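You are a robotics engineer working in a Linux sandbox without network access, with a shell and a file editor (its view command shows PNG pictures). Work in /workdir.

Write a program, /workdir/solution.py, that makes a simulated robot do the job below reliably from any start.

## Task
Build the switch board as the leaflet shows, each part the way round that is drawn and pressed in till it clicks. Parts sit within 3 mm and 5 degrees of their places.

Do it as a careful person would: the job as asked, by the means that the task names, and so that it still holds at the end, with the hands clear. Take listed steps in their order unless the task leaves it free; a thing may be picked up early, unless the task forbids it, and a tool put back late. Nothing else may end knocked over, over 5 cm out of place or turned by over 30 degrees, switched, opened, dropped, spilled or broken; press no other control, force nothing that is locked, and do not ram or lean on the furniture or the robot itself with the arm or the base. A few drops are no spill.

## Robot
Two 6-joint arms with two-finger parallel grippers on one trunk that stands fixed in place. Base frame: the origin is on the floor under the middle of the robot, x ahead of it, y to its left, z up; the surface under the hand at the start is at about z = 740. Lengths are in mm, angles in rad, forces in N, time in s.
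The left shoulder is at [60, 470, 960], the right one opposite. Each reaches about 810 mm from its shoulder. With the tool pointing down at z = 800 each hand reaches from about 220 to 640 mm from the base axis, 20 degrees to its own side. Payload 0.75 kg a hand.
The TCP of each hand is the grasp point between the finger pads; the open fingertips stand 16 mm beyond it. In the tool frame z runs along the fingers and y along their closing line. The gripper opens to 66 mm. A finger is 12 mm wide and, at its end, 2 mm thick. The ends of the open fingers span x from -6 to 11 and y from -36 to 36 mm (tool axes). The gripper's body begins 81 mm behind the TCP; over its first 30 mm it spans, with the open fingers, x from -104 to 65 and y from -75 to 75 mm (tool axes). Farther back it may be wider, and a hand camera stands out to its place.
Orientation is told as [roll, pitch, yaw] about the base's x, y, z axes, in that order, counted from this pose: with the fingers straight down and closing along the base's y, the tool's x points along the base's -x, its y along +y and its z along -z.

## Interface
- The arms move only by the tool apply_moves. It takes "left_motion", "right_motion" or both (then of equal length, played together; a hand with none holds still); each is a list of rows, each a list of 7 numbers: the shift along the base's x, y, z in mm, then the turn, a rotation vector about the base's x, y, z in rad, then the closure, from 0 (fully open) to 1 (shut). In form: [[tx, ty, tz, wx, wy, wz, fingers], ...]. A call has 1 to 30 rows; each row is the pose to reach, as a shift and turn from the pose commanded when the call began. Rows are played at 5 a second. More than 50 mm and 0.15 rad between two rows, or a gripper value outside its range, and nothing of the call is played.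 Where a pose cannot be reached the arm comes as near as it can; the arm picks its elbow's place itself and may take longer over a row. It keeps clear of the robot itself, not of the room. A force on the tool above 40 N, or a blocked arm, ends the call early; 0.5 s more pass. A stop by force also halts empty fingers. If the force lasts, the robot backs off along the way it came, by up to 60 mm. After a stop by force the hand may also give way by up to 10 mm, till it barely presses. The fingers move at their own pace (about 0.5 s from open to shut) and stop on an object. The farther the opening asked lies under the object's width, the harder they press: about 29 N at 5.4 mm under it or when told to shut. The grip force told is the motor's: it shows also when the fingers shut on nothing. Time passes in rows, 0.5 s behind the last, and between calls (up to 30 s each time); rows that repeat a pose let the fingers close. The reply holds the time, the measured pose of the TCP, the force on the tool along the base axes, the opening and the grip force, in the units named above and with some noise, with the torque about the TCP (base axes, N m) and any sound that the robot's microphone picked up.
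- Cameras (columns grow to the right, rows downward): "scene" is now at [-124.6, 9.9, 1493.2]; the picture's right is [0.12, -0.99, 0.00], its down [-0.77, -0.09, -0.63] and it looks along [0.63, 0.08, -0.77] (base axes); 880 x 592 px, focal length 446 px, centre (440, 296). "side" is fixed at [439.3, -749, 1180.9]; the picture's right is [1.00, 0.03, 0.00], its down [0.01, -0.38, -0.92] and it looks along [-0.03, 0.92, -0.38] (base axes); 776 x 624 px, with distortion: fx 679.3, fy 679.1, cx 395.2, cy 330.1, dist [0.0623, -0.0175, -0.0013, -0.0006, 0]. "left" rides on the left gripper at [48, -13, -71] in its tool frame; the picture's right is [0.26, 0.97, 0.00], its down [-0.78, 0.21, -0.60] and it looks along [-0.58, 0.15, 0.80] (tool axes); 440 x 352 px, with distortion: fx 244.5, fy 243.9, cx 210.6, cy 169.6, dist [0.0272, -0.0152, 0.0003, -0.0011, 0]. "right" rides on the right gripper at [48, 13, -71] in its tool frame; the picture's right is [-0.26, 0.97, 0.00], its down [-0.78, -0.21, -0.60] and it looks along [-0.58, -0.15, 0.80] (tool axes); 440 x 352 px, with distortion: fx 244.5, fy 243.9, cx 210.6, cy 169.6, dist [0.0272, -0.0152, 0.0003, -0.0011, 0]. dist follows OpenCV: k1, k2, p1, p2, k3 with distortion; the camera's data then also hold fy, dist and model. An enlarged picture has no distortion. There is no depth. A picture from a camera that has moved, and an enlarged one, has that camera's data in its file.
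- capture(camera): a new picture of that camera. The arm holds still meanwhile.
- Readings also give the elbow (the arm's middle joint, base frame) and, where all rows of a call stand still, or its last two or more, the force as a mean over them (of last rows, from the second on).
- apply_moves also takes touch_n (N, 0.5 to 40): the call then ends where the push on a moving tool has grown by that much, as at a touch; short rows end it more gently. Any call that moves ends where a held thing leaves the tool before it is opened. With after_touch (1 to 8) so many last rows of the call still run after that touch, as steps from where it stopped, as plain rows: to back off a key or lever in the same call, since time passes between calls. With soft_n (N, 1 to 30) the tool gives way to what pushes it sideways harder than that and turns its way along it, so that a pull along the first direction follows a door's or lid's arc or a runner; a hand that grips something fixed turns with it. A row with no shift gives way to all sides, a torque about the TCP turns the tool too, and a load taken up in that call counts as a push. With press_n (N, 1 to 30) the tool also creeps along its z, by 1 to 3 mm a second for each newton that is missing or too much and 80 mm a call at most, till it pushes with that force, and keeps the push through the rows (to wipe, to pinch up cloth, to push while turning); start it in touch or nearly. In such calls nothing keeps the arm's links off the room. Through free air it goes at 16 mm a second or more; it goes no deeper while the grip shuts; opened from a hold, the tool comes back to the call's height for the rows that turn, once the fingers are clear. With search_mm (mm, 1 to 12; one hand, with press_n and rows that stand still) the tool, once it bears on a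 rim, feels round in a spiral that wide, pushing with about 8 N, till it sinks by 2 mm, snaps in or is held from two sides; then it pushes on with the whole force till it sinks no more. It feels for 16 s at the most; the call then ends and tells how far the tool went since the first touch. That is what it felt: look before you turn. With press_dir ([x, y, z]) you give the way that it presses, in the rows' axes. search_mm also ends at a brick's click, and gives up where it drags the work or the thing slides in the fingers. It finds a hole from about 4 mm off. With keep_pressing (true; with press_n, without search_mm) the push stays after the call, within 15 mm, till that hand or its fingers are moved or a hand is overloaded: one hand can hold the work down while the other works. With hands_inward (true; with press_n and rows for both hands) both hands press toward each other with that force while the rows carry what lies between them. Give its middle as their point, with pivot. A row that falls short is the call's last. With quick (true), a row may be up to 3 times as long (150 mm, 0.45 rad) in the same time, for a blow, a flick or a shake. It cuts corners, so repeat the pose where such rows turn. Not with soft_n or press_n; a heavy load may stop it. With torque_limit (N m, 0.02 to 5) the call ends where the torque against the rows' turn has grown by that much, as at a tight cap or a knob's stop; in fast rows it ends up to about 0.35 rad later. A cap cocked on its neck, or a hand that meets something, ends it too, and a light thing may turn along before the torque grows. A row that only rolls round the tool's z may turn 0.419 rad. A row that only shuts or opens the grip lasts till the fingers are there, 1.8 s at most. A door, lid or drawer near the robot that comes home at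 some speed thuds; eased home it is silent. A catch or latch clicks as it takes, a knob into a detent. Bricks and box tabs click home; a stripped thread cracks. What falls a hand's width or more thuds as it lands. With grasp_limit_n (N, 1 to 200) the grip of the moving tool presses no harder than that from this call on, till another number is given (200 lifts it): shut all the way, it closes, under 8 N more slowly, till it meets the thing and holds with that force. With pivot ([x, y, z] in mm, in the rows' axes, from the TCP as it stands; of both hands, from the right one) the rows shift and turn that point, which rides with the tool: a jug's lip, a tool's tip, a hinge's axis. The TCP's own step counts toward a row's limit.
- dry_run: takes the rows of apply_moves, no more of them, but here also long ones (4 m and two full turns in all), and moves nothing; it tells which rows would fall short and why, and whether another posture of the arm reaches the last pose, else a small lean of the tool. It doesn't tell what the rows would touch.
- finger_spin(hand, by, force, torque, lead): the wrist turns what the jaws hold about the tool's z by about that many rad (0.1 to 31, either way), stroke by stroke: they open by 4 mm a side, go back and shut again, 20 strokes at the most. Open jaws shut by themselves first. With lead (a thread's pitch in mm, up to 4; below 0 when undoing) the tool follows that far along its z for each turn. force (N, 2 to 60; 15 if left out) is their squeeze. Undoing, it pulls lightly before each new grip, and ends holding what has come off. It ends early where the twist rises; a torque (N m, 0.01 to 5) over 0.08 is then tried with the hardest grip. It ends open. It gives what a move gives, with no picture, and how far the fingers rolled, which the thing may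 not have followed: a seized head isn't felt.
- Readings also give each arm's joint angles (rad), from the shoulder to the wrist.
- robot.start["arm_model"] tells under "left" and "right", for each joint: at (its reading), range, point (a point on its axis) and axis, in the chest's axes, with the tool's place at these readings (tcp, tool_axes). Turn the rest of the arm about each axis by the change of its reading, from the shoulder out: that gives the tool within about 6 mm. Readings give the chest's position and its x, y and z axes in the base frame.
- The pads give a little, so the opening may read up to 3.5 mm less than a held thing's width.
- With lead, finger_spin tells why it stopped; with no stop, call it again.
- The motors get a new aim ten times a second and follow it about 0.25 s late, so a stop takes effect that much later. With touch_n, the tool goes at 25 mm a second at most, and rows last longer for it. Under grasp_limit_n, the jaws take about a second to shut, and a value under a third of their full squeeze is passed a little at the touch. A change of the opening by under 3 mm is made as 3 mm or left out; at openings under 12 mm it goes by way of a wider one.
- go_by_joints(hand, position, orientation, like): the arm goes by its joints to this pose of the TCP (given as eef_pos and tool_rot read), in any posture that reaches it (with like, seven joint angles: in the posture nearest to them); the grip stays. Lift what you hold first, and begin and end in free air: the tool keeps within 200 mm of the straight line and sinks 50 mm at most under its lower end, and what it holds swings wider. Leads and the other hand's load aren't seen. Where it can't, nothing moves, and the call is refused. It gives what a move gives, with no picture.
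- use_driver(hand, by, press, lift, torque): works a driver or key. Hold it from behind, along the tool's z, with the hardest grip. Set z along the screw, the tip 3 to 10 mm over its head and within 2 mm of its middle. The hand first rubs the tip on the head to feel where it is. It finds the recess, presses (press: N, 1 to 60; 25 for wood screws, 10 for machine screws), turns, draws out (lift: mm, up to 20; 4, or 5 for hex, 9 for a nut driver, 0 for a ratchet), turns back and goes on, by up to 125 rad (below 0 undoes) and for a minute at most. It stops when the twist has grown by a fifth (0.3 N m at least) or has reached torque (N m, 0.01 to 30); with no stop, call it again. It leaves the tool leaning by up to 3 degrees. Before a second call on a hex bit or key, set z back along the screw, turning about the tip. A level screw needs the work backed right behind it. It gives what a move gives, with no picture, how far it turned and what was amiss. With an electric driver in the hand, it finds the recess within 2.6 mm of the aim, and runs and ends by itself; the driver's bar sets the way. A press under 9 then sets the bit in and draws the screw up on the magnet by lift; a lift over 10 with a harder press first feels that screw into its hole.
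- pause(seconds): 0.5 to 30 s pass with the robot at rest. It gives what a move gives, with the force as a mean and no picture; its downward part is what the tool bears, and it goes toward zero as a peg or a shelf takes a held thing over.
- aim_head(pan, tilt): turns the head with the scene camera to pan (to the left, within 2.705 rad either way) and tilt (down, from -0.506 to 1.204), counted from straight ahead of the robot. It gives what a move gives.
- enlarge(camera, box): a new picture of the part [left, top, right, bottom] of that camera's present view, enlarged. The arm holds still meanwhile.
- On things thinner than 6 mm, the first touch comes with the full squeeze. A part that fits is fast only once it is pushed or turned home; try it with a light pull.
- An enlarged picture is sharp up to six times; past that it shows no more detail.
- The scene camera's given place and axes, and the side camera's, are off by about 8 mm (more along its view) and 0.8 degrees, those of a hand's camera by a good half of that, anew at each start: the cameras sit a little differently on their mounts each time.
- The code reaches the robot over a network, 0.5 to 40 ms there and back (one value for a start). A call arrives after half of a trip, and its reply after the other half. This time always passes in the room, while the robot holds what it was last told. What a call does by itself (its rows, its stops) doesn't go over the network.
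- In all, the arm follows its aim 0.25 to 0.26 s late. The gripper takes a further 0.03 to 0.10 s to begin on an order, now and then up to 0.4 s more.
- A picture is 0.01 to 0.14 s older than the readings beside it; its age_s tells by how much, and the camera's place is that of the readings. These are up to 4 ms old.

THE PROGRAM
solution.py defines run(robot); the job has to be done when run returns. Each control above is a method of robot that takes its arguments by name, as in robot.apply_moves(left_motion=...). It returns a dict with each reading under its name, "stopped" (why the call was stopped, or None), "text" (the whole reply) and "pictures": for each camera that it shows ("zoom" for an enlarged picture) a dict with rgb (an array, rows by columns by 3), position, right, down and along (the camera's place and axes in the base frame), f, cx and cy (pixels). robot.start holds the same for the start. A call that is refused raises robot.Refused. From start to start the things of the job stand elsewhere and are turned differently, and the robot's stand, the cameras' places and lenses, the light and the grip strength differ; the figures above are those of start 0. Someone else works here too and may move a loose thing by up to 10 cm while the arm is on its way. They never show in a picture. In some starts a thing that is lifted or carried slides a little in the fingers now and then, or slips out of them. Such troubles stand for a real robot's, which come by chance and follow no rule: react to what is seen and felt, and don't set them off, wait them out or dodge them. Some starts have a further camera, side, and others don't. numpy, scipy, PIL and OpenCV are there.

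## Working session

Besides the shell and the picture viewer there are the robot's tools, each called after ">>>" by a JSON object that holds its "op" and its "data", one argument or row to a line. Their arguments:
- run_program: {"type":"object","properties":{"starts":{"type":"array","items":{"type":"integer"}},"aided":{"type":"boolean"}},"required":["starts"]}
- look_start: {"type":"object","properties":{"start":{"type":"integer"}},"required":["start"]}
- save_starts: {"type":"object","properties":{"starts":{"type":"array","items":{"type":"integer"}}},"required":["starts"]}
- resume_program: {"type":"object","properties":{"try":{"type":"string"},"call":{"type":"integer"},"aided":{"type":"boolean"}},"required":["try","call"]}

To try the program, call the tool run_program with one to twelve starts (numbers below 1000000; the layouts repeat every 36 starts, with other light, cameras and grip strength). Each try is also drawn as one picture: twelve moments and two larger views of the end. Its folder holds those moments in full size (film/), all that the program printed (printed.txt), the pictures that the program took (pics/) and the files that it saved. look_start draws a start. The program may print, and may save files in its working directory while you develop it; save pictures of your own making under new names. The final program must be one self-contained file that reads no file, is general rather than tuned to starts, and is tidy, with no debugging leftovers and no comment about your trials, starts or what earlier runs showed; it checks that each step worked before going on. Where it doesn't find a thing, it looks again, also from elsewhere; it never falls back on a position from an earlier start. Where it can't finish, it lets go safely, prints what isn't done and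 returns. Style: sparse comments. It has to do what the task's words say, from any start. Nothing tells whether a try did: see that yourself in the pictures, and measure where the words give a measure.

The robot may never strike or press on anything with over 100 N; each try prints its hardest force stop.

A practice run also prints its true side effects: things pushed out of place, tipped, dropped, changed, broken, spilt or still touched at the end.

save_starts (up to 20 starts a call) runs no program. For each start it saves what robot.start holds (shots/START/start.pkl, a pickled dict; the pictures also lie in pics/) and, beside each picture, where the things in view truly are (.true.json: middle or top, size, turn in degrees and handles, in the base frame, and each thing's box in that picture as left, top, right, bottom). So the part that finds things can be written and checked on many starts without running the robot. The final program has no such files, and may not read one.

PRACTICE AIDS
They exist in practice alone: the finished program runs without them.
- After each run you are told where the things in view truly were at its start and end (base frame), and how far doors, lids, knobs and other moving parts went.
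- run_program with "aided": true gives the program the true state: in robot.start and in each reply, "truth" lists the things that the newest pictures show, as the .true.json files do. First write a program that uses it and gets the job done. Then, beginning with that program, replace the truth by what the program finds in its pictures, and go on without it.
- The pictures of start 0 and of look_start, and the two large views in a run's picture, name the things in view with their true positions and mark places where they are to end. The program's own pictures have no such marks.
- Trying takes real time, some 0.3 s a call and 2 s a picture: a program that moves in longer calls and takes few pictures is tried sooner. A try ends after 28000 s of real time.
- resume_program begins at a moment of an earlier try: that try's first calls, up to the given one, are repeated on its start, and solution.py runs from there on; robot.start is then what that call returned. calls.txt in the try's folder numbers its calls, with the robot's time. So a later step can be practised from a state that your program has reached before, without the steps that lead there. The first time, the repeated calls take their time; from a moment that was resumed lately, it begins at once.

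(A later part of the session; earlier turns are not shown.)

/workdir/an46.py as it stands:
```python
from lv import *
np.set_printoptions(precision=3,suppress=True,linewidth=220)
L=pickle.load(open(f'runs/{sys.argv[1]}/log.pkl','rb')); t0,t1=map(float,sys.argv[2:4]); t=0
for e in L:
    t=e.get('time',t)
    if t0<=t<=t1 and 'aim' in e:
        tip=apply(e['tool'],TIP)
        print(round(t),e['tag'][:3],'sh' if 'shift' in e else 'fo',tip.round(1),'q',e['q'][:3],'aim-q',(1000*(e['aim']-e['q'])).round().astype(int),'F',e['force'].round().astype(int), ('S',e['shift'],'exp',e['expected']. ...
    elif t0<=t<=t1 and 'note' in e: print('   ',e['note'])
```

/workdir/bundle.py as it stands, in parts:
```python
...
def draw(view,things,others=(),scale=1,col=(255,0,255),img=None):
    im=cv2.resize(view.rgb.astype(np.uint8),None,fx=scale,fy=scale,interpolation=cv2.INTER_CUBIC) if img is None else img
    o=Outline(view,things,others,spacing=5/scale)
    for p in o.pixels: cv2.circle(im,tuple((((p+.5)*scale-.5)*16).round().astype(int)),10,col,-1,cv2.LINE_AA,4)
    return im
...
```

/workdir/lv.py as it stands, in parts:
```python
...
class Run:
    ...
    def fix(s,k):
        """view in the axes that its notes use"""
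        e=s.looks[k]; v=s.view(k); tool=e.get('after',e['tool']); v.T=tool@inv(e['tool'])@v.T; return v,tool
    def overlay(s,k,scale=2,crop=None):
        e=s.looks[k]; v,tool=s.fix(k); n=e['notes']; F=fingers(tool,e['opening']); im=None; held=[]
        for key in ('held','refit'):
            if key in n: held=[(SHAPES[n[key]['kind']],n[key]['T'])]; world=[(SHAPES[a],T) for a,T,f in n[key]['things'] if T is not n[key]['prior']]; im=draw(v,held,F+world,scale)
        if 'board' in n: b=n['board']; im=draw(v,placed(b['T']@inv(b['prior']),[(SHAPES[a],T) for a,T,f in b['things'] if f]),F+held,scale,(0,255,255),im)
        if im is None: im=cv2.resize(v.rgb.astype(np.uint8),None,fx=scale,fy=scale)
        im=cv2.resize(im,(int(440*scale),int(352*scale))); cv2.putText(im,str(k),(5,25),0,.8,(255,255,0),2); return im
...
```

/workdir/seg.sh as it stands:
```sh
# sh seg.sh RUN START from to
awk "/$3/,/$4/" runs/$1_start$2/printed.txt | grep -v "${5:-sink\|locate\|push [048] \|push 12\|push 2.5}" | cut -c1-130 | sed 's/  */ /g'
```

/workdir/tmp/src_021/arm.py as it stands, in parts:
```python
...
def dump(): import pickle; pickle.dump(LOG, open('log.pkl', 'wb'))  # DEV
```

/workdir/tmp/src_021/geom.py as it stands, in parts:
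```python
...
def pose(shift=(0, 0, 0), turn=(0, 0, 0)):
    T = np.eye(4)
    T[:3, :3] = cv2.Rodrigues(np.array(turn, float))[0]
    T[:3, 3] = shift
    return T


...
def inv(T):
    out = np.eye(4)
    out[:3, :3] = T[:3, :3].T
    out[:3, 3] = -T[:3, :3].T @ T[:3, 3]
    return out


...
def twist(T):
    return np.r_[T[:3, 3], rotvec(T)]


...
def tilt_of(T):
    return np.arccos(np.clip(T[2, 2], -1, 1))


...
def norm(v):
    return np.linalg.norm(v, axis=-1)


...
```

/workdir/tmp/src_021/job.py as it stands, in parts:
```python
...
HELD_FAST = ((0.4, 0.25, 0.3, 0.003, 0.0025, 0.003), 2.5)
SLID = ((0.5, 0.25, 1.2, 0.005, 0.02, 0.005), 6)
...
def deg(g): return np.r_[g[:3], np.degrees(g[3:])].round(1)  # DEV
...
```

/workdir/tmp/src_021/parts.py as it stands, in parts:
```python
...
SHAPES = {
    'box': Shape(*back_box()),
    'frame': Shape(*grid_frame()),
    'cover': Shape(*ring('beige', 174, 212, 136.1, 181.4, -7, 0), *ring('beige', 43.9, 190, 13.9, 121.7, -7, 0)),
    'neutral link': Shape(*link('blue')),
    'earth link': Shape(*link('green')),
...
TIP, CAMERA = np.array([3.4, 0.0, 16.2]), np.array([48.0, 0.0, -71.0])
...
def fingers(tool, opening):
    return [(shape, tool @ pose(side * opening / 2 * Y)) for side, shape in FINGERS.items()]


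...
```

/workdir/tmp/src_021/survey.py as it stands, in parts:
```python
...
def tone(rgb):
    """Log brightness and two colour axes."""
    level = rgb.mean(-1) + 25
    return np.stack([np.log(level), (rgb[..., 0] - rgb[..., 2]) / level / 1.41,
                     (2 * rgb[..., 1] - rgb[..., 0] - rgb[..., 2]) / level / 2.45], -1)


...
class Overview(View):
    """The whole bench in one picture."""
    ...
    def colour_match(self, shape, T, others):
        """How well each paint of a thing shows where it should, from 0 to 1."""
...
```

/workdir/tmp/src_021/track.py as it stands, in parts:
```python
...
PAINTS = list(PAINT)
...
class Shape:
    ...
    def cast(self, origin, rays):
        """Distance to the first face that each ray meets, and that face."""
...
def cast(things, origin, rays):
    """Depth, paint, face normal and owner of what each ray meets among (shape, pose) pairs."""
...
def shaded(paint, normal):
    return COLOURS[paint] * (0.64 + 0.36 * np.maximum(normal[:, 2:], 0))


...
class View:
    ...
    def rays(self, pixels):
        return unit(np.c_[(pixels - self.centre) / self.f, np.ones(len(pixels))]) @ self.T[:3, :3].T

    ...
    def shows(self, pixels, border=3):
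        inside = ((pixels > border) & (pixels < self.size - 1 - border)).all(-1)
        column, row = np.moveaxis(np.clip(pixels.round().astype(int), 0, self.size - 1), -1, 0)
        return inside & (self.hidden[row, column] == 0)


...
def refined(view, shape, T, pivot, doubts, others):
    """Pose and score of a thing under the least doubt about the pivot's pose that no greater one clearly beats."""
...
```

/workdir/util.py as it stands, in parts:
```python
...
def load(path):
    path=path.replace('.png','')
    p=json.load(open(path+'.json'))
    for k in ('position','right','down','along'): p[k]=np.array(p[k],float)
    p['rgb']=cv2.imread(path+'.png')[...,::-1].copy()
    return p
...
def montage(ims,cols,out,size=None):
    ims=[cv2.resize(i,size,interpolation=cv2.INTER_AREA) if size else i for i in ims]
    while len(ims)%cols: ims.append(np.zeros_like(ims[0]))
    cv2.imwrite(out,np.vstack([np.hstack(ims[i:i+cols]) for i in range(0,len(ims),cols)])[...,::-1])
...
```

View /workdir/tmp/m.png

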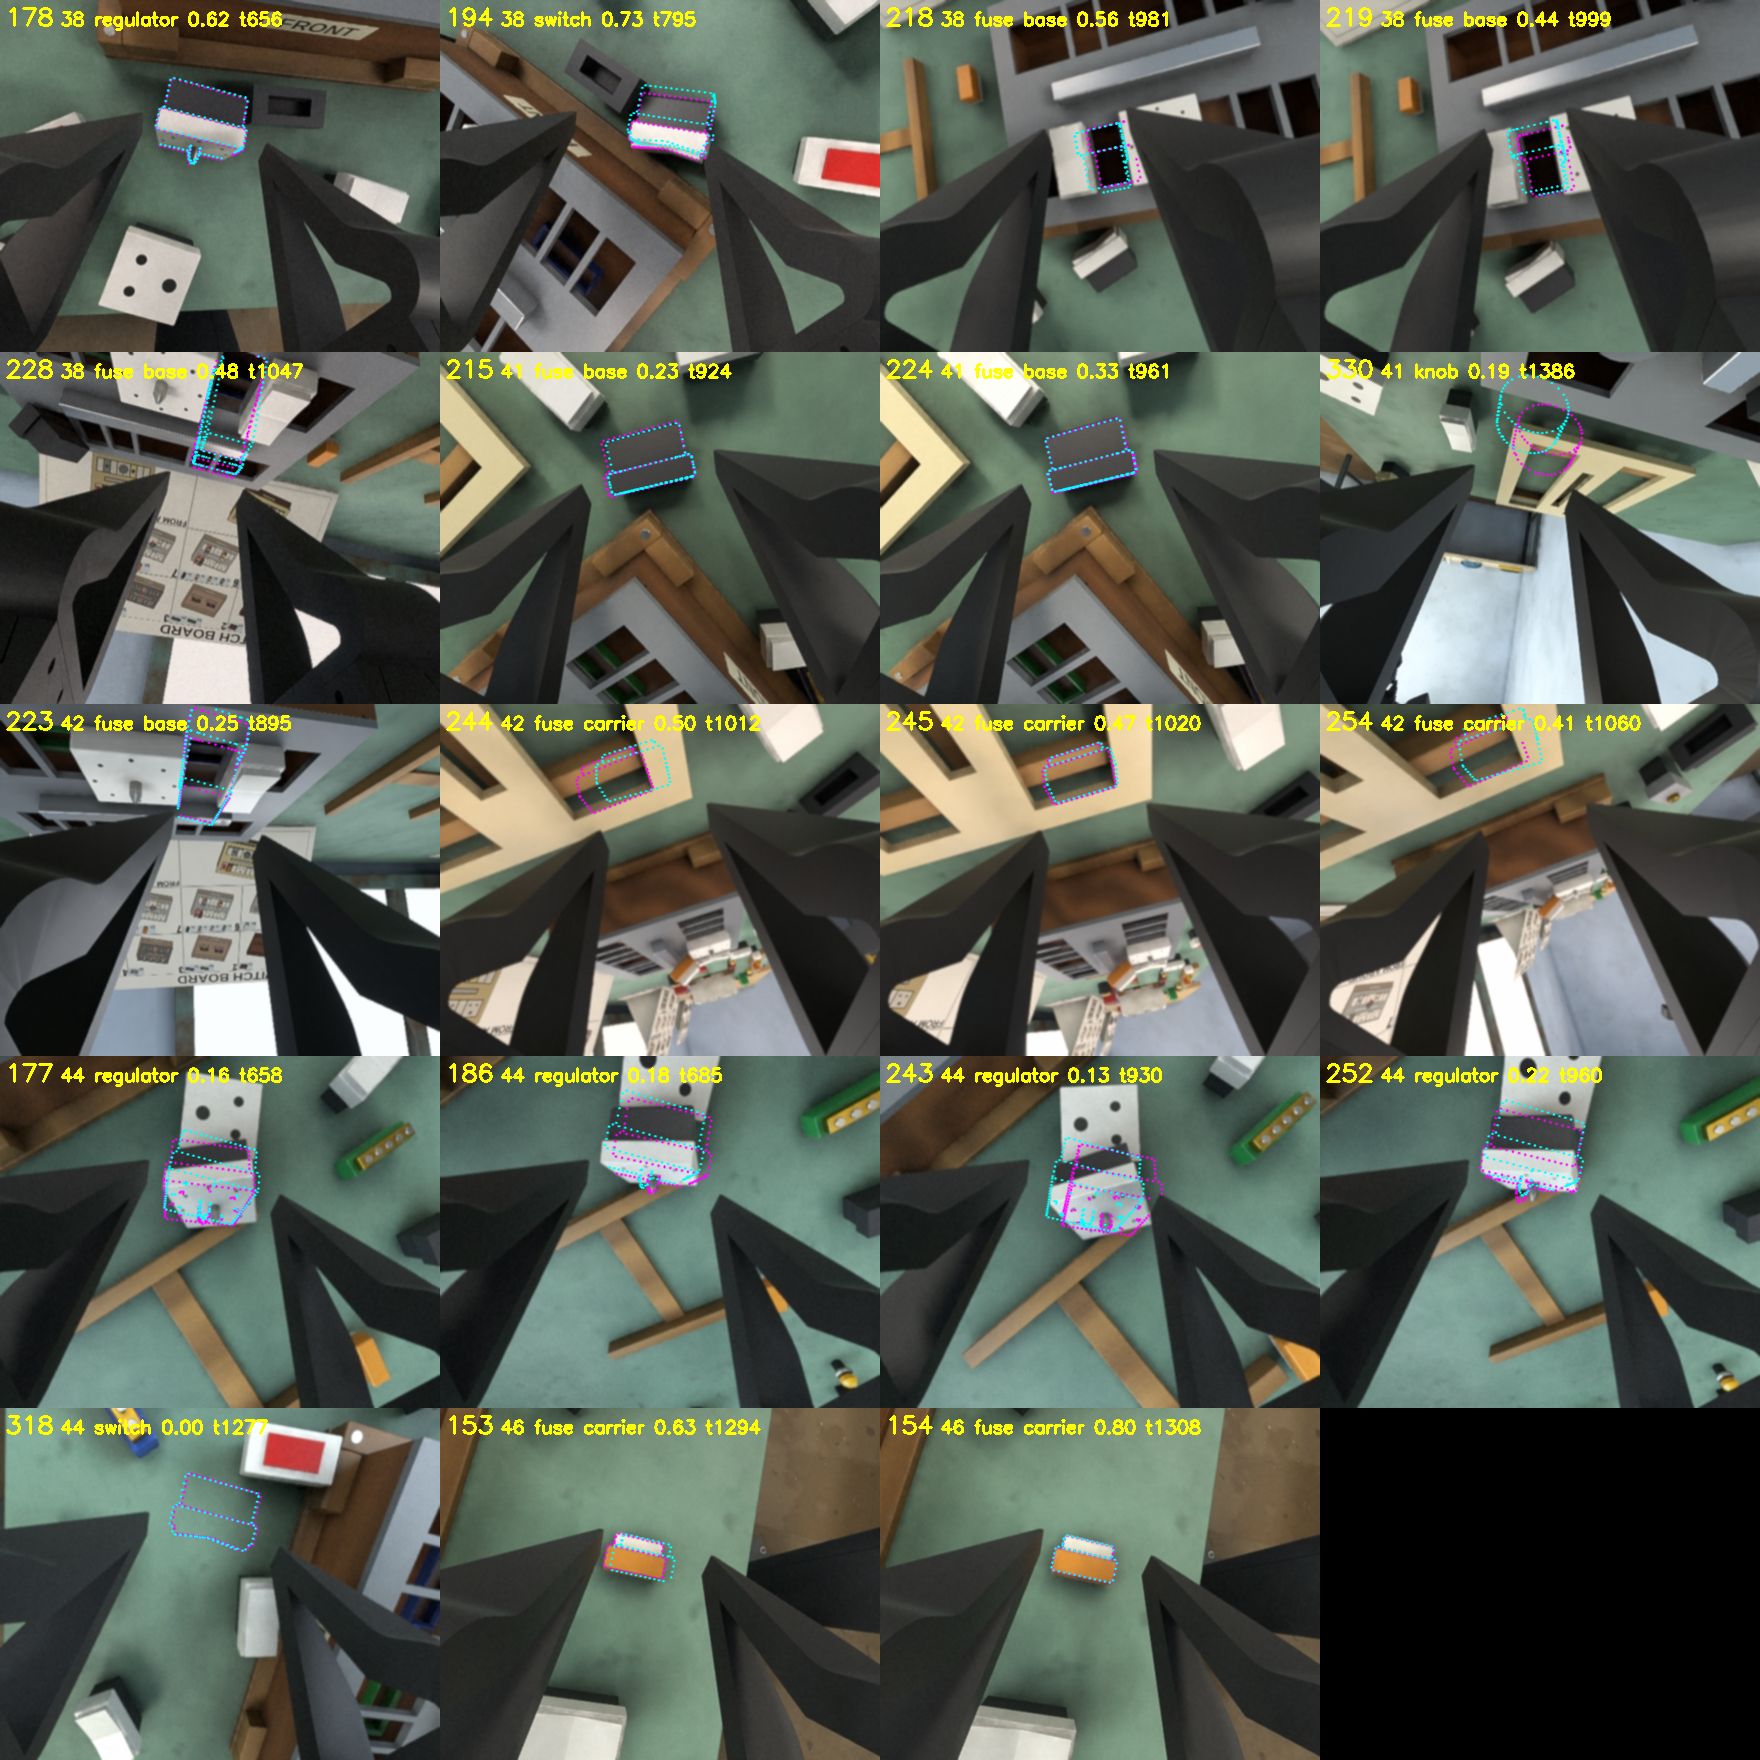

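```bash
cd /workdir && export OMP_NUM_THREADS=1 OPENBLAS_NUM_THREADS=1; cat > an49.py <<'E'
from lv import *
np.set_printoptions(precision=2)
S={}; C={}
for name in sys.argv[1:]:
    R=Run(name)
    for e in R.looks:
        r=e['notes'].get('refit')
        if r and SHAPES[r['kind']].radius<60:
            v,tool=R.fix(e['k']); g=np.clip(200/np.percentile(v.rgb[::4,::4],98),1,1.7); v.rgb*=g; v.light=np.ones((200,200,3))*.9; v.resembles=Overview.resembles
            oth=[(SHAPES[a],T) for a,T,f in r['things'] if not np.allclose(T,r['prior'])]
            c=Overview.colour_match(v,SHAPES[r['kind']],r['T'],oth)
            if tilt_of(r['prior'])>.1 and e['tag']=='pick': print(name[-2:],e['k'],r['kind'],round(r['score'],2),round(c,2))
            elif r['score']>.3:
                S.setdefault(r['kind'],[]).append((r['score'],c))
                u,w=np.meshgrid(np.arange(2,440,3),np.arange(2,352,3)); px=np.c_[u.ravel(),w.ravel()]; px=px[v.shows(px)]; _,p,n,o=cast([(SHAPES[r['kind']],r['T'])]+oth,v.T[:3,3],v.rays(px))
                for k in set(p[o==0]):
                    m=(o==0)&(p==k)
                    if m.sum()>15: C.setdefault(PAINTS[k],[]).append(np.median(tone(v.rgb[px[m,1],px[m,0]])-tone(shaded(p[m],n[m])),0))
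for k,a in S.items(): print(k,len(a),np.percentile(a,[0,10,50],axis=0).T.ravel())
for k,a in C.items(): print(k,len(a),np.mean(a,0),np.std(a,0))
E
python3 an49.py 021_start38 021_start41 021_start42 021_start44 021_start46 020_start31 020_start33 020_start35 020_start22
```

```text
38 178 regulator 0.62 0.74
38 194 switch 0.73 0.73
38 218 fuse base 0.56 0.13
38 219 fuse base 0.44 0.1
38 228 fuse base 0.48 0.31
38 229 fuse base 0.25 0.52
38 238 fuse base 0.35 0.32
38 239 fuse base 0.29 0.47
38 240 fuse base 0.35 0.56
38 241 fuse base 0.55 0.47
38 250 fuse base 0.46 0.31
38 259 fuse base 0.36 0.38
38 260 fuse base 0.4 0.16
38 269 fuse base 0.36 0.36
41 215 fuse base 0.23 0.73
41 224 fuse base 0.33 0.67
41 330 knob 0.19 0.07
42 223 fuse base 0.25 0.45
42 244 fuse carrier 0.5 0.21
42 245 fuse carrier 0.47 0.21
42 254 fuse carrier 0.41 0.18
44 177 regulator 0.16 0.66
44 186 regulator 0.18 0.66
44 243 regulator 0.13 0.6
44 252 regulator 0.22 0.63
44 318 switch 0.0 0.01
44 327 switch 0.68 0.77
46 153 fuse carrier 0.63 0.71
46 154 fuse carrier 0.8 0.7
regulator 17 [0.62 0.72 0.8  0.62 0.72 0.82]
switch 66 [0.63 0.69 0.78 0.73 0.79 0.92]
fuse base 18 [0.36 0.4  0.7  0.34 0.59 0.74]
fuse carrier 15 [0.53 0.58 0.72 0.68 0.7  0.83]
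knob 8 [0.43 0.5  0.56 0.68 0.75 0.87]
neutral link 15 [0.42 0.49 0.56 0.49 0.53 0.61]
earth link 14 [0.41 0.42 0.46 0.51 0.57 0.64]
outlet 20 [0.82 0.84 0.88 0.6  0.7  0.91]
neon 13 [0.77 0.79 0.83 0.65 0.72 0.82]
aerial outlet 9 [0.59 0.61 0.69 0.67 0.68 0.76]
bell push 8 [0.61 0.64 0.72 0.77 0.79 0.85]
white 116 [-0.12 -0.01 -0.02] [0.12 0.02 0.01]
black 56 [-0.03 -0.02  0.01] [0.25 0.04 0.03]
grey 53 [-0.07  0.07 -0.  ] [0.2  0.05 0.02]
slate 18 [-0.12  0.   -0.01] [0.21 0.03 0.02]
orange 15 [-0.05 -0.05 -0.01] [0.2  0.06 0.02]
mark 31 [ 0.14  0.   -0.01] [0.33 0.04 0.01]
knob 8 [ 0.09  0.01 -0.01] [0.12 0.03 0.01]
blue 23 [-0.05  0.15  0.04] [0.14 0.1  0.03]
brass 37 [-0.09 -0.09 -0.05] [0.2  0.07 0.03]
green 14 [-0.05  0.05 -0.2 ] [0.11 0.04 0.07]
red 13 [-0.14  0.09 -0.05] [0.14 0.17 0.08]
beige 8 [-0.16 -0.03 -0.01] [0.08 0.03 0.01]
```

```bash
cd /workdir && export OMP_NUM_THREADS=1 OPENBLAS_NUM_THREADS=1; sh seg.sh 021 49 'STEP outlet' 'MEND' 'locate\|push [048] \|push 12' | head -42;  sh seg.sh 021 50 'CARRY fuse base left cost .* FINAL' 'MEND' 'locate\|push [048] \|push 12' | head -40; python3 an46.py 021_start50 660 690 | sed 's/  */ /g' | head -24
```

```text
STEP outlet [45. 0.]
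CARRY outlet left cost 3.35 w 44 tilt 55 tip 0 [-13. 0. 25.] spare 251,4 FINAL t 378.3
 fit outlet 0.88 [-0.1 0.1 -0. 0.2 -0.2 0.3]
 way round [1.54, 0.67, 0.66, 0.67]
 at grip [-0. 1.1 -0.3 -0.1 -0.1 0.3]
 opening 43.2 of 44.3
 held 0.5 [-1.6 0.1 1. 0.1 0.2 -0.3] open 43.2
 board 0.75 1070 [ 0.7 -0.1 0.2 0. 0.1 -0.1]
 sink [ 0.2 0.1 11.1]
 sink [-0.1 0.5 6.8]
 sink [0.1 0.2 3.8]
 sink [ 0.7 -0.6 4.3]
 sink [ 0.7 -0.5 3.2]
 sink [ 0.6 -0.2 2.8]
 sink [0.5 0.1 1.2]
 sink [ 0.6 -0. 0.3]
 sink [ 0.9 -0.3 0.3]
 sink [ 0.8 -0.2 -0.1]
 push 2.5 [-0.3 0.9 10.4 -0.1 0. -0.1]
 sink [-1. 1.5 -inf]
 held 0.45 [-0.4 0.1 -0.2 0.2 -0.2 -0.3] open 43.2
 there (0, 0) [-3.2 1.1 6.1 0.1 0.2 -0.2] low 7.4 True
 heard: pop
 board 0.34 1072 [-1.3 4.1 1.2 0.4 0.7 1. ]
 sink [ 0.4 -2. 9.2]
 sink [ 1.1 -0.9 8.8]
 sink [ 0.5 -0.3 6.7]
 sink [0.2 0.1 3.9]
 sink [0.4 0.5 1.6]
 sink [0.7 0.2 1.2]
 sink [ 0.6 0.4 -0.1]
 sink [ 0.6 0.4 -0.2]
 sink [ 0.8 0.2 -0.1]
 push 2.5 [ 0.6 0.4 17.3 -0.7 -0.9 -1. ]
 push 4.5 [ 0.5 0.5 17.1 -0.4 -1. -1.2]
 held 0.52 [-1.8 0. 0.8 0.2 -2. -0.3] open 43.2
 there (0, 0) [ 2.8 0. 18.2 -0.5 -2.9 -1.1] low 7.4 False
 board 0.76 1076 [-0.6 2. 1.5 0. 0.1 0.8]
 sink [ 0.3 0.3 20.6]
 sink [ 0.6 -0.2 18.8]
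 sink [-0.3 -0.7 15.9]
 sink [-0.8 -0.6 11.6]
CARRY fuse base left cost 3.67 w 22 tilt 62 tip 0 [13. -0. 25.] spare 109,3 FINAL t 633.5
 fit fuse base 0.7 [ 0.4 0.2 0.4 -0.1 -0.2 -0.3]
 at grip [-0.4 0.4 0.4 0.2 0.1 0.3]
 opening 20.9 of 21.8
 held 0.64 [-0.6 0.1 -0.2 -0.1 -0. -0.3] open 20.9
 board 0.64 535 [-0.2 -0.2 -0.2 0. -0. 0.1]
 sink [ 0.9 -1.9 13.6]
 sink [0.2 0.5 8.5]
 sink [0.3 0.5 4.4]
 sink [ 1.1 -0.5 3.8]
 sink [0.5 0.3 2.1]
 sink [0.4 0.3 1.4]
 sink [ 0.1 0.6 -0. ]
 sink [ 0.4 0.2 -0.4]
 sink [ 0.5 0.3 -1.7]
 sink [ 0.5 0.3 -2.2]
 sink [ 0.6 0.5 -2.4]
 sink [ 0.6 0.4 -2.6]
 push 2.5 [-0.5 -0.7 11.8 0.8 -0. -0.7]
 held 0.68 [-0.5 0. -0.3 -0.1 0. -0.2] open 20.9
 there (0, 0) [-0.1 -0.3 11. 0.8 -0.1 -0.8] low 13.2 True
 heard: pop
MEND frame
 held
668 ins fo [629.5 41.5 837.8] q [0.813 1.108 0.791] aim-q [ -2 -65 9 3 0 -2] F [ 18 -19 -9] 0
668 pre fo [601.8 97.4 830.9] q [0.475 0.867 1.085] aim-q [ -2 -45 13 27 -19 -30] F [ 18 -10 -6] 0
 refit
679 pre fo [602.7 96.3 829.1] q [0.475 0.866 1.103] aim-q [ -2 4 0 13 -7 -19] F [ 3 -1 6] 0
679 pre sh [602.5 96.4 828.7] q [0.474 0.866 1.104] aim-q [ -2 1 1 11 -7 -17] F [-5 3 3] S [-0.25 0. 1. ] exp [-1.7 -0.1 -7.5] got [-0.2 0.1 -0.4]
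679 pre sh [601.1 95.5 827. ] q [0.477 0.866 1.109] aim-q [ 2 -8 3 8 -10 -7] F [ 4 -1 4] S [-2.5 -2.75 -1.25] exp [-1.5 -0.5 -4. ] got [-1.4 -0.9 -1.7]
679 pre sh [600.7 95.5 825.9] q [0.478 0.868 1.109] aim-q [ 2 -5 -11 -1 -4 2] F [-10 5 4] S [ 1.5 -0.75 0.25] exp [-0.4 0.2 -4.1] got [-0.4 0. -1.1]
679 pre sh [599.8 94.8 822. ] q [0.48 0.874 1.109] aim-q [ 0 -10 -6 7 -8 -8] F [-8 5 4] S [-0.25 0. -3.5 ] exp [-0.2 0.2 -4.1] got [-0.9 -0.7 -3.9]
679 pre sh [599.6 94.7 817.3] q [0.479 0.884 1.104] aim-q [ -5 -11 -9 8 -7 -8] F [-18 9 4] S [ 2.5 2.25 -2.75] exp [ 0.9 1. -4. ] got [-0.2 -0.1 -4.7]
679 pre sh [600.4 94.9 815.6] q [0.478 0.889 1.1 ] aim-q [ -4 -10 -9 3 -7 0] F [-13 7 4] S [ 1. 0.75 -2.5 ] exp [ 1.2 1.2 -2.3] got [ 0.8 0.2 -1.7]
679 pre sh [601. 95.7 815.2] q [0.476 0.891 1.099] aim-q [ -3 -8 -10 5 -8 -3] F [-14 6 4] S [ 0.5 0.5 -1.5] exp [ 0.6 0.9 -1.8] got [ 0.6 0.8 -0.4]
679 pre sh [601. 95.8 812.4] q [0.476 0.896 1.098] aim-q [ -2 -13 -8 4 -8 -3] F [-16 7 5] S [ 0. -0.25 -1.25] exp [ 0.1 -0. -1.8] got [-0. 0. -2.8]
679 pre sh [602.1 95.3 812.7] q [0.476 0.896 1.101] aim-q [ -1 -17 5 3 -7 -3] F [ 5 -2 4] S [-2. 0.75 -2. ] exp [-0.1 0.1 -1.7] got [ 1.1 -0.5 0.3]
679 pre sh [601.9 95.5 812.3] q [0.475 0.896 1.102] aim-q [ -1 -18 5 3 -7 -2] F [ 3 -2 3] S [0. 0. 0.5] exp [-1.2 0.6 -1.9] got [-0.2 0.3 -0.4]
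679 pre sh [601.8 95.6 811.6] q [0.475 0.897 1.105] aim-q [ -2 -16 3 1 -6 -2] F [ 6 -3 5] S [ 0.25 0.75 -2. ] exp [-0.9 0.5 -1.8] got [-0.1 0. -0.7]
679 pre sh [602.1 95.4 811.6] q [0.475 0.897 1.106] aim-q [ -2 -13 5 2 -8 -3] F [ 4 -3 5] S [-0.25 0.25 -2.75] exp [-0.8 0.5 -1.9] got [ 0.3 -0.1 0. ]
679 pre sh [602.2 95.3 811.6] q [0.475 0.897 1.106] aim-q [ -2 -15 5 -1 -5 1] F [-3 0 6] S [0. 0. 1.] exp [-1.2 0.6 -1.9] got [ 0.1 -0.1 -0. ]
679 pre fo [601.5 95.9 811.5] q [0.473 0.897 1.105] aim-q [ 0 -5 8 -14 9 7] F [-1 -1 6] -4.0
679 pre fo [601.5 96. 811.3] q [0.471 0.902 1.092] aim-q [ 6 7 13 -12 2 5] F [-13 7 13] -8.0
679 pre fo [601.6 96. 811.2] q [0.473 0.901 1.093] aim-q [ 5 20 24 -11 7 -6] F [ 0 2 17] -12.0
679 pre fo [601.5 96. 811.3] q [0.473 0.902 1.092] aim-q [ 5 30 16 -15 12 -3] F [-8 4 19] -15.0
679 pre fo [601.5 96.1 811.2] q [0.473 0.902 1.089] aim-q [ 5 38 20 -14 16 -3] F [-3 2 20] -18.0
679 pre fo [601.3 96.2 811.3] q [0.472 0.904 1.085] aim-q [ 6 47 25 -13 17 -7] F [-9 4 21] -21.0
```

```bash
cd /workdir && export OMP_NUM_THREADS=1 OPENBLAS_NUM_THREADS=1; cat > an50.py <<'E'
from lv import *
np.set_printoptions(precision=2)
D=[]
for f in glob.glob('runs/02[01]_*/log.pkl'):
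    for e in pickle.load(open(f,'rb')):
        if 'shift' in e and e['free']:
            d=e['got']-e['expected']; D.append((e['q'][2],e['q'][1],e['aim'][1],norm(d[:2]),abs(d[2]),norm(e['force'][:2]),np.abs(e['q'][3]),e['q'][4]))
D=np.array(D)
for col,bins in ((0,[.4,.55,.6,.65,.7,.75,.8,.9,1,1.2,1.6,3]),(1,[0,.8,.9,1,1.05,1.1,1.13,1.16,1.19,1.23]),(6,[0,.3,.6,.8,1,1.3,3]),(7,[0,.3,.45,.6,.8,1,1.3,3])):
  print(col)
  for a,b in zip(bins,bins[1:]):
    m=(D[:,col]>=a)&(D[:,col]<b)
    if m.any(): print(a,m.sum(),'xy',np.percentile(D[m,3],[50,90]),'z',np.percentile(D[m,4],[50,90,98]),'F',np.percentile(D[m,5],[50,98]))
E
python3 an50.py
```

```text
0
0.4 4 xy [0.53 1.64] z [1.12 5.08 6.1 ] F [24.99 32.71]
0.55 15 xy [0.61 1.07] z [1.44 3.85 5.17] F [14.52 31.83]
0.6 65 xy [1.   2.22] z [2.61 5.16 9.32] F [13.51 31.1 ]
0.65 69 xy [0.78 1.62] z [1.61 3.48 5.45] F [12.59 28.26]
0.7 102 xy [0.71 1.46] z [1.13 3.19 4.01] F [10.63 30.54]
0.75 86 xy [0.85 1.46] z [1.57 3.8  8.39] F [10.57 27.47]
0.8 342 xy [0.79 1.71] z [1.19 3.23 4.08] F [ 9.87 26.95]
0.9 571 xy [0.7  1.54] z [1.08 3.36 5.01] F [ 7.29 24.84]
1 1120 xy [0.65 1.41] z [1.02 3.41 5.63] F [ 5.76 22.7 ]
1.2 657 xy [0.54 1.32] z [0.65 1.95 3.37] F [ 7.06 19.07]
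1.6 336 xy [0.51 1.21] z [0.48 1.39 2.38] F [ 6.22 13.29]
1
0 705 xy [0.55 1.38] z [0.64 2.13 4.14] F [ 4.37 17.79]
0.8 818 xy [0.64 1.39] z [0.87 3.25 5.69] F [ 5.95 21.94]
0.9 964 xy [0.65 1.41] z [0.9  2.91 3.93] F [ 7.42 23.85]
1 324 xy [0.68 1.48] z [0.97 3.08 4.9 ] F [ 9.43 26.59]
1.05 277 xy [0.8  1.73] z [1.32 3.64 4.87] F [10.61 27.41]
1.1 72 xy [0.72 1.22] z [1.19 3.17 4.37] F [11.33 29.61]
1.13 107 xy [0.89 1.86] z [1.61 4.28 7.64] F [13.2  29.04]
1.16 87 xy [0.83 1.83] z [1.65 3.73 6.54] F [12.03 30.72]
1.19 13 xy [0.66 1.06] z [1.26 2.43 2.47] F [20.44 31.96]
6
0 917 xy [0.66 1.45] z [0.87 3.14 5.6 ] F [ 4.61 24.39]
0.3 997 xy [0.65 1.43] z [0.94 3.19 4.9 ] F [ 6.46 26.15]
0.6 469 xy [0.66 1.39] z [0.88 2.74 3.98] F [ 8.77 27.85]
0.8 549 xy [0.61 1.48] z [0.9  3.03 5.11] F [10.38 27.62]
1 335 xy [0.67 1.71] z [1.02 3.49 4.23] F [10.43 26.16]
1.3 100 xy [0.5  1.23] z [0.59 1.99 3.2 ] F [ 8.38 17.35]
7
0.3 113 xy [0.63 1.46] z [1.44 3.79 7.13] F [ 8.75 26.75]
0.45 403 xy [0.66 1.46] z [1.24 3.55 6.42] F [ 6.93 26.07]
0.6 932 xy [0.74 1.53] z [1.18 3.54 6.19] F [ 7.01 26.56]
0.8 969 xy [0.61 1.39] z [0.8  2.46 3.95] F [ 6.9 25.8]
1 755 xy [0.62 1.58] z [0.77 2.48 4.15] F [ 6.74 25.49]
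1.3 195 xy [0.5 1.1] z [0.59 1.62 2.55] F [11.24 23.1 ]
```

```bash
cd /workdir && export OMP_NUM_THREADS=1 OPENBLAS_NUM_THREADS=1; sh seg.sh 021 46 'CARRY fuse carrier right' 'SETBACK' 'locate' | tr '\n' ' ' | sed 's/ sink//g; s/  */ /g; s/ board/\nboard/g'; cat > an51.py <<'E'
from lv import *
R=Run(sys.argv[1]); t0,t1=map(float,sys.argv[2:4]); ims=[R.overlay(e['k'],1) for e in R.looks if t0<=e.get('time',-1)<=t1 and e['notes']][:int(sys.argv[4])]
montage(ims,4,'tmp/m.png')
E
python3 an51.py 021_start46 1117 1260 8
```

```text
CARRY fuse carrier right cost 3.99 w 14 tilt 55 tip -0.09 [-7. 0. 15.] spare 51,5 FINAL t 1117.7 fit fuse carrier 0.76 [-1.7 0.1 -1. -0.1 0.3 0.1] at grip [ 0. 1. 1.2 -0.1 0.2 0.3] opening 13.0 of 14.0 held 0.68 [ 0.8 -0.1 -0.9 -2.6 0.6 0.6] open 13.0
board 0.56 549 [ 0. 0.3 0.1 -0. -0.1 0.1] [ 0.5 1. 12.2] [ 0.4 1.5 11.6] [-1.2 0.1 4.1] [ 0. -0.6 2.6] [-0.3 -0.2 -1.5] [-0.2 -0.1 -1.6] [-0.2 -0.1 -1.7] push 2.5 [ 0.1 0.1 5.3 2.8 -0.7 0.3] push 4.5 [ 0.3 -0.2 5. 3. -0.8 0.1] push 0 [ 0.8 -0.6 5.1 3. -0.9 -0.2] held 0.32 [-0.1 -0. -0. -0.5 -0.4 0.1] open 13.0 there (0, 0) [ 1.5 -0.4 6.4 3.5 -1.3 0.2] low 2.0 False
board 0.56 604 [ 0.1 -0.8 -0.2 0. -0.1 0.3] [ 1.1 2.1 16.7] [ 1.4 1.9 16.7] push 2.5 [ 1.2 -0.1 16.3 3.3 0. -0.3] [ 1.2 -1.4 -inf] [ 2.1 -2.3 -inf] [ 2.4 -2.4 -inf] [ 2.3 -2.7 -inf] [ 2. -3.1 -inf] [ 2.3 -2.8 -inf] [ 2.7 -2.2 -inf] push 4.5 [ 2.7 -2.2 7.3 3.2 0.1 -0.4] push 0 [ 3. -2. 7.6 3.1 0.2 -0. ] held 0.45 [ 0. -0. -0.1 -0.3 -0. -0.1] open 12.7 there (0, 0) [ 3.4 -2.2 8.5 2.9 0.5 -0. ] low 1.5 False
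board 0.62 417 [ 0.2 -0.5 -0. 0. -0.1 -0.1] [ 1. -0.4 21.9] [ 0.9 -0.7 21.3] [ 0. 0.1 16.4] [ 0.6 1.4 15.9] [-0.3 0.8 12.7] [-0.9 0.2 6.4] [-1. -0.2 0.7] [-0.3 -0.1 -1.5] [-0.3 -0.2 -1.4] [-0.3 -0.2 -1.4] push 2.5 [ 1.4 0. 5.6 2.1 -1.7 0.3] push 4.5 [ 0.7 0.1 4.8 2.6 -1.6 0. ] push 0 [ 0.8 -0.1 5. 2.8 -1.6 -0.5] held 0.38 [ 0. -0. -0.2 -0.1 -0.2 -0. ] open 12.7 there (1.3, 0) [ 1.7 -0.4 6.4 2.9 -1.9 -0.6] low 2.2 False
board 0.62 567 [ 1.4 -0.4 0.4 -0.1 -0.2 0.3] [-1.1 0.5 4.4] [-1.3 0.8 -0.1] [-0.8 1. -0.2] [-0.5 1.2 -0.4] push 2.5 [-1.7 0.2 6.5 3.4 -0.5 0.2] push 4.5 [-1.5 0.1 6.2 3.5 -0.7 0.1] push 0 [-1.5 0. 6.5 3.6 -0.6 0.1] held 0.45 [ 0. -0. 0. -0.2 0.2 -0.1] open 12.7 there (-1.3, 0) [-0.7 -0.1 7.2 3.7 -0.2 0.2] low 2.2 False
board 0.6 356 [ 0.9 -0.2 0.1 0. -0.2 0.1] [-0.3 -1.6 21.9] [ 1.3 1.2 25. ] [-1. 0. 18.6] [ 0.8 2.8 22.4] [ 1.2 2.4 21.6] [-0.7 0.1 15. ] [-1.6 -1.7 5.2] [0.4 0.7 7.2] [-0.5 -0.7 2.6] [ 1.4 -0.8 3.2] [ 1.5 -1. 3.4] push 2.5 [ 1. -0.6 6.7 3. -0.9 0.6] [ 1. -2.2 -inf] [ 1. -2.2 -inf] push 4.5 [ 0.7 -0.2 5.6 2.5 -1.1 0.4] push 0 [ 1. -0. 5.8 2.3 -1.1 0. ] held 0.44 [ 0. -0. -0.1 -0.1 -0.1 -0.1] open 12.7 there (0, 1.3) [ 1.6 -0. 7. 2.3 -1.5 0.1] low 2.0 False
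board 0.62 557 [ 1.2 -0.3 0.4 -0.1 -0.2 0.2] [ 1.6 1.6 10.4] [-0.3 -0.7 0.2] [ 0.1 -0.3 0. ] [0.1 1.3 2.2] push 2.5 [ 0.1 0.1 10. 3.9 -1.5 -0.2] push 4.5 [-0.2 -0.9 7.6 4.1 -1.4 -0.6] [-1.3 0.8 -inf] [-1.5 1. -inf] [-1.5 0.6 -inf] push 0 [-1.5 -0.8 6. 3.9 -1.6 -0.3] held 0.41 [ 0. -0. -0.1 -0.2 -0.2 -0.1] open 12.7 there (0, -1.3) [-0.9 -0.8 7.2 4. -1.7 -0.3] low 2.2 False SETBACK the fuse carrier does not go in 
```

View /workdir/tmp/m.png

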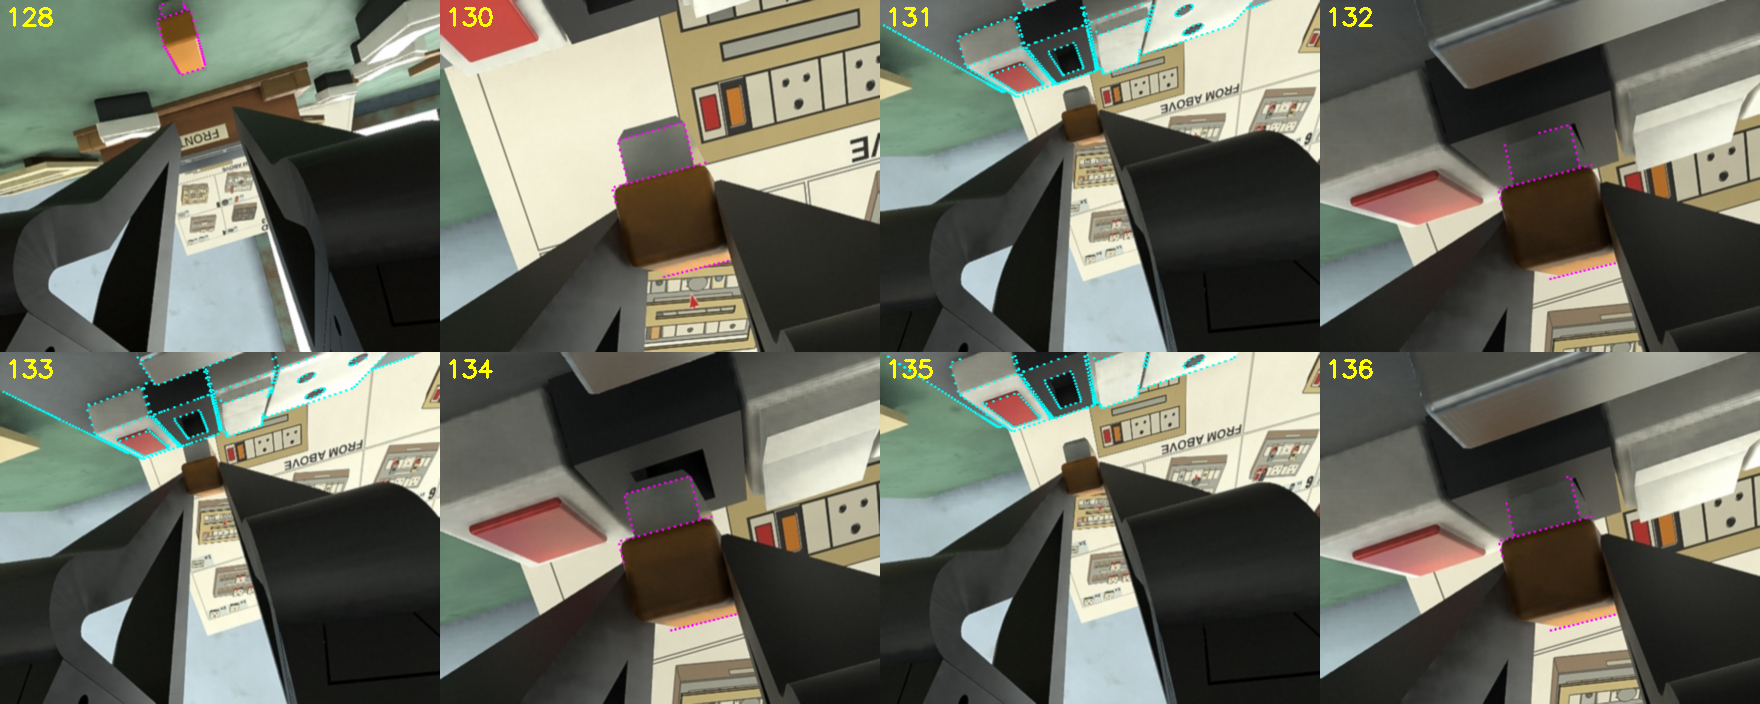

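```bash
cd /workdir && export OMP_NUM_THREADS=1 OPENBLAS_NUM_THREADS=1; cat an32.py | head -40; cat an44.py | head -30
```

```text
import sys,glob,re,numpy as np
np.set_printoptions(precision=1,suppress=True,linewidth=200)
vec=lambda l:np.array([float(x) for x in re.search(r'\[(.*?)\]',l)[1].split()])
for f in sorted(glob.glob(f'runs/{sys.argv[1]}_start*/printed.txt')):
    s=re.search(r'start(\d+)',f)[1]; S=[]
    for l in open(f):
        l=l.strip()
        if l.startswith('CARRY'): m=re.match(r'CARRY (.*) (left|right) cost (\S+) w (\S+) tilt (\S+)',l); name=f'{s} {m[1][:7]} {m[2][0]} w{m[4]} t{m[5]}'
        if l.startswith('board'): b=vec(l); S=[]
        if l.startswith('sink') and 'inf' not in l: S.append(vec(l))
        if l.startswith('there') and (len(sys.argv)<3 or sys.argv[2] in m[1]):
            S=np.array(S); k=np.argmax(S[:,2]<max(1.5,S[-1,2]+.5)); print(name,'board',b[:3],'before',S[max(k-1,0)],'at',S[k],'end',S[-1],'there',vec(l))
import sys,glob,re,numpy as np
rows=[]
for f in sorted(glob.glob(f'runs/{sys.argv[1]}_start*/printed.txt')):
    s=re.search(r'start(\d+)',f)[1]
    for blk in open(f).read().split('CARRY ')[1:]:
        m=re.match(r'(.*) (left|right) cost (\S+) w (\S+) tilt (\S+) tip .* spare (\S+) (FINAL|stage)',blk)
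        th=re.findall(r'there \(.*?\) \[(.*?)\]',blk); h=re.search(r'held (\S+) \[(.*?)\]',blk)
        if m[7]!='FINAL' or not th or m[1] in ('frame','cover'): continue
        v=np.array(h[2].split(),float)
        rows.append((len(th),np.linalg.norm(v*[1,1,1,.5,.5,.5]),f"{s} {m[1]} {m[2][0]} w{m[4]} t{m[5]} s{m[6].split(',')[1]} held {h[1]} {v.tolist()} there {[float(x) for x in th[0].split()]}"))
print(len(rows),sum(r[0]>1 for r in rows))
for n,d,t in sorted(rows,key=lambda r:-r[1]):
    if n>1 or d>1.6: print(n,round(d,1),t.replace(', ',' '))
```

```bash
cd /workdir && export OMP_NUM_THREADS=1 OPENBLAS_NUM_THREADS=1; cat > an52.py <<'E'
from lv import *
D=[]
for f in sorted(glob.glob(f'runs/{sys.argv[1]}_*/log.pkl')):
    name=f.split('/')[1]; R=Run(name); seq=[]
    for e in R.looks+[dict(tag='end',notes={})]:
        if e['tag']=='insert':
            if e['notes']: seq.append(e)
        elif seq:
            H=[x for x in seq if 'held' in x['notes']]; B=[x for x in seq if 'board' in x['notes']]
            if len(H)>1 and B and e['tag']=='press' and H[-1]['k']>B[-1]['k']:
                h=H[0]; n=h['notes']['held']; v,tool=R.fix(h['k']); v.rgb*=np.clip(200/np.percentile(v.rgb[::4,::4],98),1,1.7); v.rgb=v.rgb.astype(np.float16)
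                D.append(dict(name=name,k=h['k'],kind=n['kind'],view=v,tool=tool,opening=h['opening'],prior=n['prior'],T=n['T'],things=n['things'],final=inv(B[-1]['notes']['board']['T'])@H[-1]['tool']@inv(tool),taps=len(B)))
            seq=[]
pickle.dump(D,open('tmp/held.pkl','wb')); print(len(D))
E
python3 an52.py '02[01]'; cat > an53.py <<'E'
from lv import *
np.set_printoptions(precision=2)
D=pickle.load(open('tmp/held.pkl','rb')); G={}
opts={'now':HELD_FAST[0],'t.15':(.15,.15,.12,.003,.0025,.003),'t.07':(.07,.07,.07,.003,.0025,.003),'t.04':(.04,.04,.04,.002,.0012,.002)}
for d in D:
    sh=SHAPES[d['kind']]
    if sh.radius>60: continue
    v=d['view']; v.rgb=np.float32(v.rgb); tips=d['tool']@pose(TIP); plumb=tips@pose(turn=np.arctan2(-tips[2,0],-tips[2,2])*Y)
    oth=[(SHAPES[a],T) for a,T,f in d['things']]+fingers(d['tool'],d['opening'])
    Ts=[d['prior'],d['T']]+[refined(v,sh,d['prior'],plumb,((s,2.5),SLID),oth)[0] for s in list(opts.values())[1:]]
    A=(d['final']@plumb)[:3,:3]; E=np.array([np.r_[(d['final']@T)[:2,3]@A[:2,:2],np.degrees((d['final']@T)[:2,2]@A[:2,0])] for T in Ts])
    tilt=np.degrees(np.arctan2(-tips[2,0],-tips[2,2])); v.rgb=None
    G.setdefault((d['kind'] if d['kind'] in('fuse base','fuse carrier','knob') else 'link' if 'link' in d['kind'] else 'module','wide' if d['opening']>35 else 'narrow','steep' if tilt>44 else 'mid' if tilt>-5 else 'neg'),[]).append(E)
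print('prior logged',list(opts)[1:])
for k in sorted(G): a=np.array(G[k]); print(k,len(a),'x mean',a[:,:,0].mean(0),'sd',a[:,:,0].std(0),'y rms',np.sqrt((a[:,:,1]**2).mean(0)))
a=np.vstack(list(G.values())); print(np.sqrt((a**2).mean(0)).T,a.mean(0).T,np.median(abs(a),0).T)
E
python3 an53.py
```

```text
170
prior logged ['t.15', 't.07', 't.04']
('fuse base', 'narrow', 'mid') 1 x mean [-0.04 -0.4  -0.33 -0.19 -0.06] sd [0. 0. 0. 0. 0.] y rms [0.39 0.51 0.48 0.44 0.4 ]
('fuse base', 'narrow', 'neg') 1 x mean [-1.22 -1.1  -1.25 -1.28 -1.07] sd [0. 0. 0. 0. 0.] y rms [1.47 0.84 1.09 1.09 0.93]
('fuse base', 'narrow', 'steep') 5 x mean [-0.42 -0.05  0.44  0.45  0.4 ] sd [0.68 0.37 0.83 0.81 0.84] y rms [0.78 0.47 0.58 0.58 0.59]
('fuse base', 'wide', 'steep') 5 x mean [0.51 2.36 1.27 1.07 1.  ] sd [1.48 1.9  2.01 2.15 2.21] y rms [0.67 0.59 0.48 0.59 0.59]
('fuse carrier', 'narrow', 'steep') 8 x mean [-1.92 -0.43 -0.84 -0.88 -0.65] sd [0.96 0.64 0.95 0.82 0.8 ] y rms [0.58 0.41 0.65 0.58 0.61]
('knob', 'narrow', 'mid') 4 x mean [0.72 1.65 1.49 1.62 1.72] sd [1.37 0.73 0.88 0.81 0.77] y rms [0.4  0.51 0.49 0.53 0.54]
('link', 'wide', 'mid') 7 x mean [0.51 0.23 0.29 0.49 1.15] sd [0.38 0.78 0.72 0.67 0.85] y rms [0.64 0.64 0.67 0.65 0.65]
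('link', 'wide', 'neg') 8 x mean [-0.94 -0.05 -0.43 -0.54 -0.38] sd [0.98 0.66 0.71 0.73 0.79] y rms [0.44 0.39 0.47 0.45 0.5 ]
('module', 'narrow', 'mid') 22 x mean [ 0.04 -0.17 -0.05 -0.05 -0.09] sd [1.09 0.55 0.57 0.56 0.55] y rms [0.61 0.5  0.48 0.49 0.51]
('module', 'narrow', 'neg') 2 x mean [-0.32 -0.3  -0.37 -0.48 -0.48] sd [0.7  0.12 0.17 0.28 0.28] y rms [1.34 1.53 1.55 1.5  1.5 ]
('module', 'narrow', 'steep') 22 x mean [ 0.34 -0.11 -0.   -0.11 -0.15] sd [0.82 0.48 0.47 0.5  0.4 ] y rms [0.76 0.63 0.63 0.64 0.65]
('module', 'wide', 'mid') 34 x mean [0.35 0.09 0.11 0.15 0.08] sd [0.71 0.57 0.58 0.61 0.62] y rms [0.58 0.59 0.6  0.6  0.6 ]
('module', 'wide', 'neg') 2 x mean [-0.11 -0.76 -0.76 -0.84 -0.69] sd [0.64 0.54 0.55 0.62 0.77] y rms [1.14 1.06 1.06 1.07 1.07]
('module', 'wide', 'steep') 26 x mean [0.37 0.34 0.33 0.52 0.67] sd [0.77 0.84 0.55 1.06 1.32] y rms [0.71 0.68 0.68 0.72 0.72]
[[1.07 0.91 0.85 0.96 1.05]
 [0.68 0.61 0.63 0.64 0.64]
 [1.1  0.73 0.94 1.05 1.22]] [[ 0.08  0.12  0.09  0.12  0.17]
 [-0.05 -0.01 -0.03 -0.04 -0.03]
 [ 0.23 -0.08 -0.08 -0.1  -0.22]] [[0.69 0.38 0.37 0.37 0.41]
 [0.41 0.41 0.42 0.41 0.42]
 [0.39 0.3  0.33 0.38 0.39]]
```

```bash
cd /workdir && export OMP_NUM_THREADS=1 OPENBLAS_NUM_THREADS=1; cat > an54.py <<'E'
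from lv import *
D=pickle.load(open('tmp/held.pkl','rb')); ims=[]
for d in D:
    if (d['kind']=='fuse base' and d['opening']>35) or d['kind']=='knob' or (d['kind']=='fuse carrier' and len(ims)<8):
        v=d['view']; v.rgb=np.float32(v.rgb); v.rgb=255*(np.clip(v.rgb,0,255)/255)**.6; F=fingers(d['tool'],d['opening']); sh=SHAPES[d['kind']]
        im=draw(v,[(sh,d['T'])],F); im=draw(v,[(sh,d['prior'])],F,1,(0,255,255),im); cv2.putText(im,f"{d['name']} {d['k']} o{d['opening']} {(d['final']@d['prior'])[:3,3]}",(5,20),0,.5,(255,255,0),2); cv2.putText(im,f"taps {d['taps']} {deg(twist(d['final']@d['T']))[:5]}",(5,40),0,.5,(255,255,0),2); ims.append(im)
montage(ims,4,'tmp/m.png')
E
python3 an54.py
```

```text
(no output)
```

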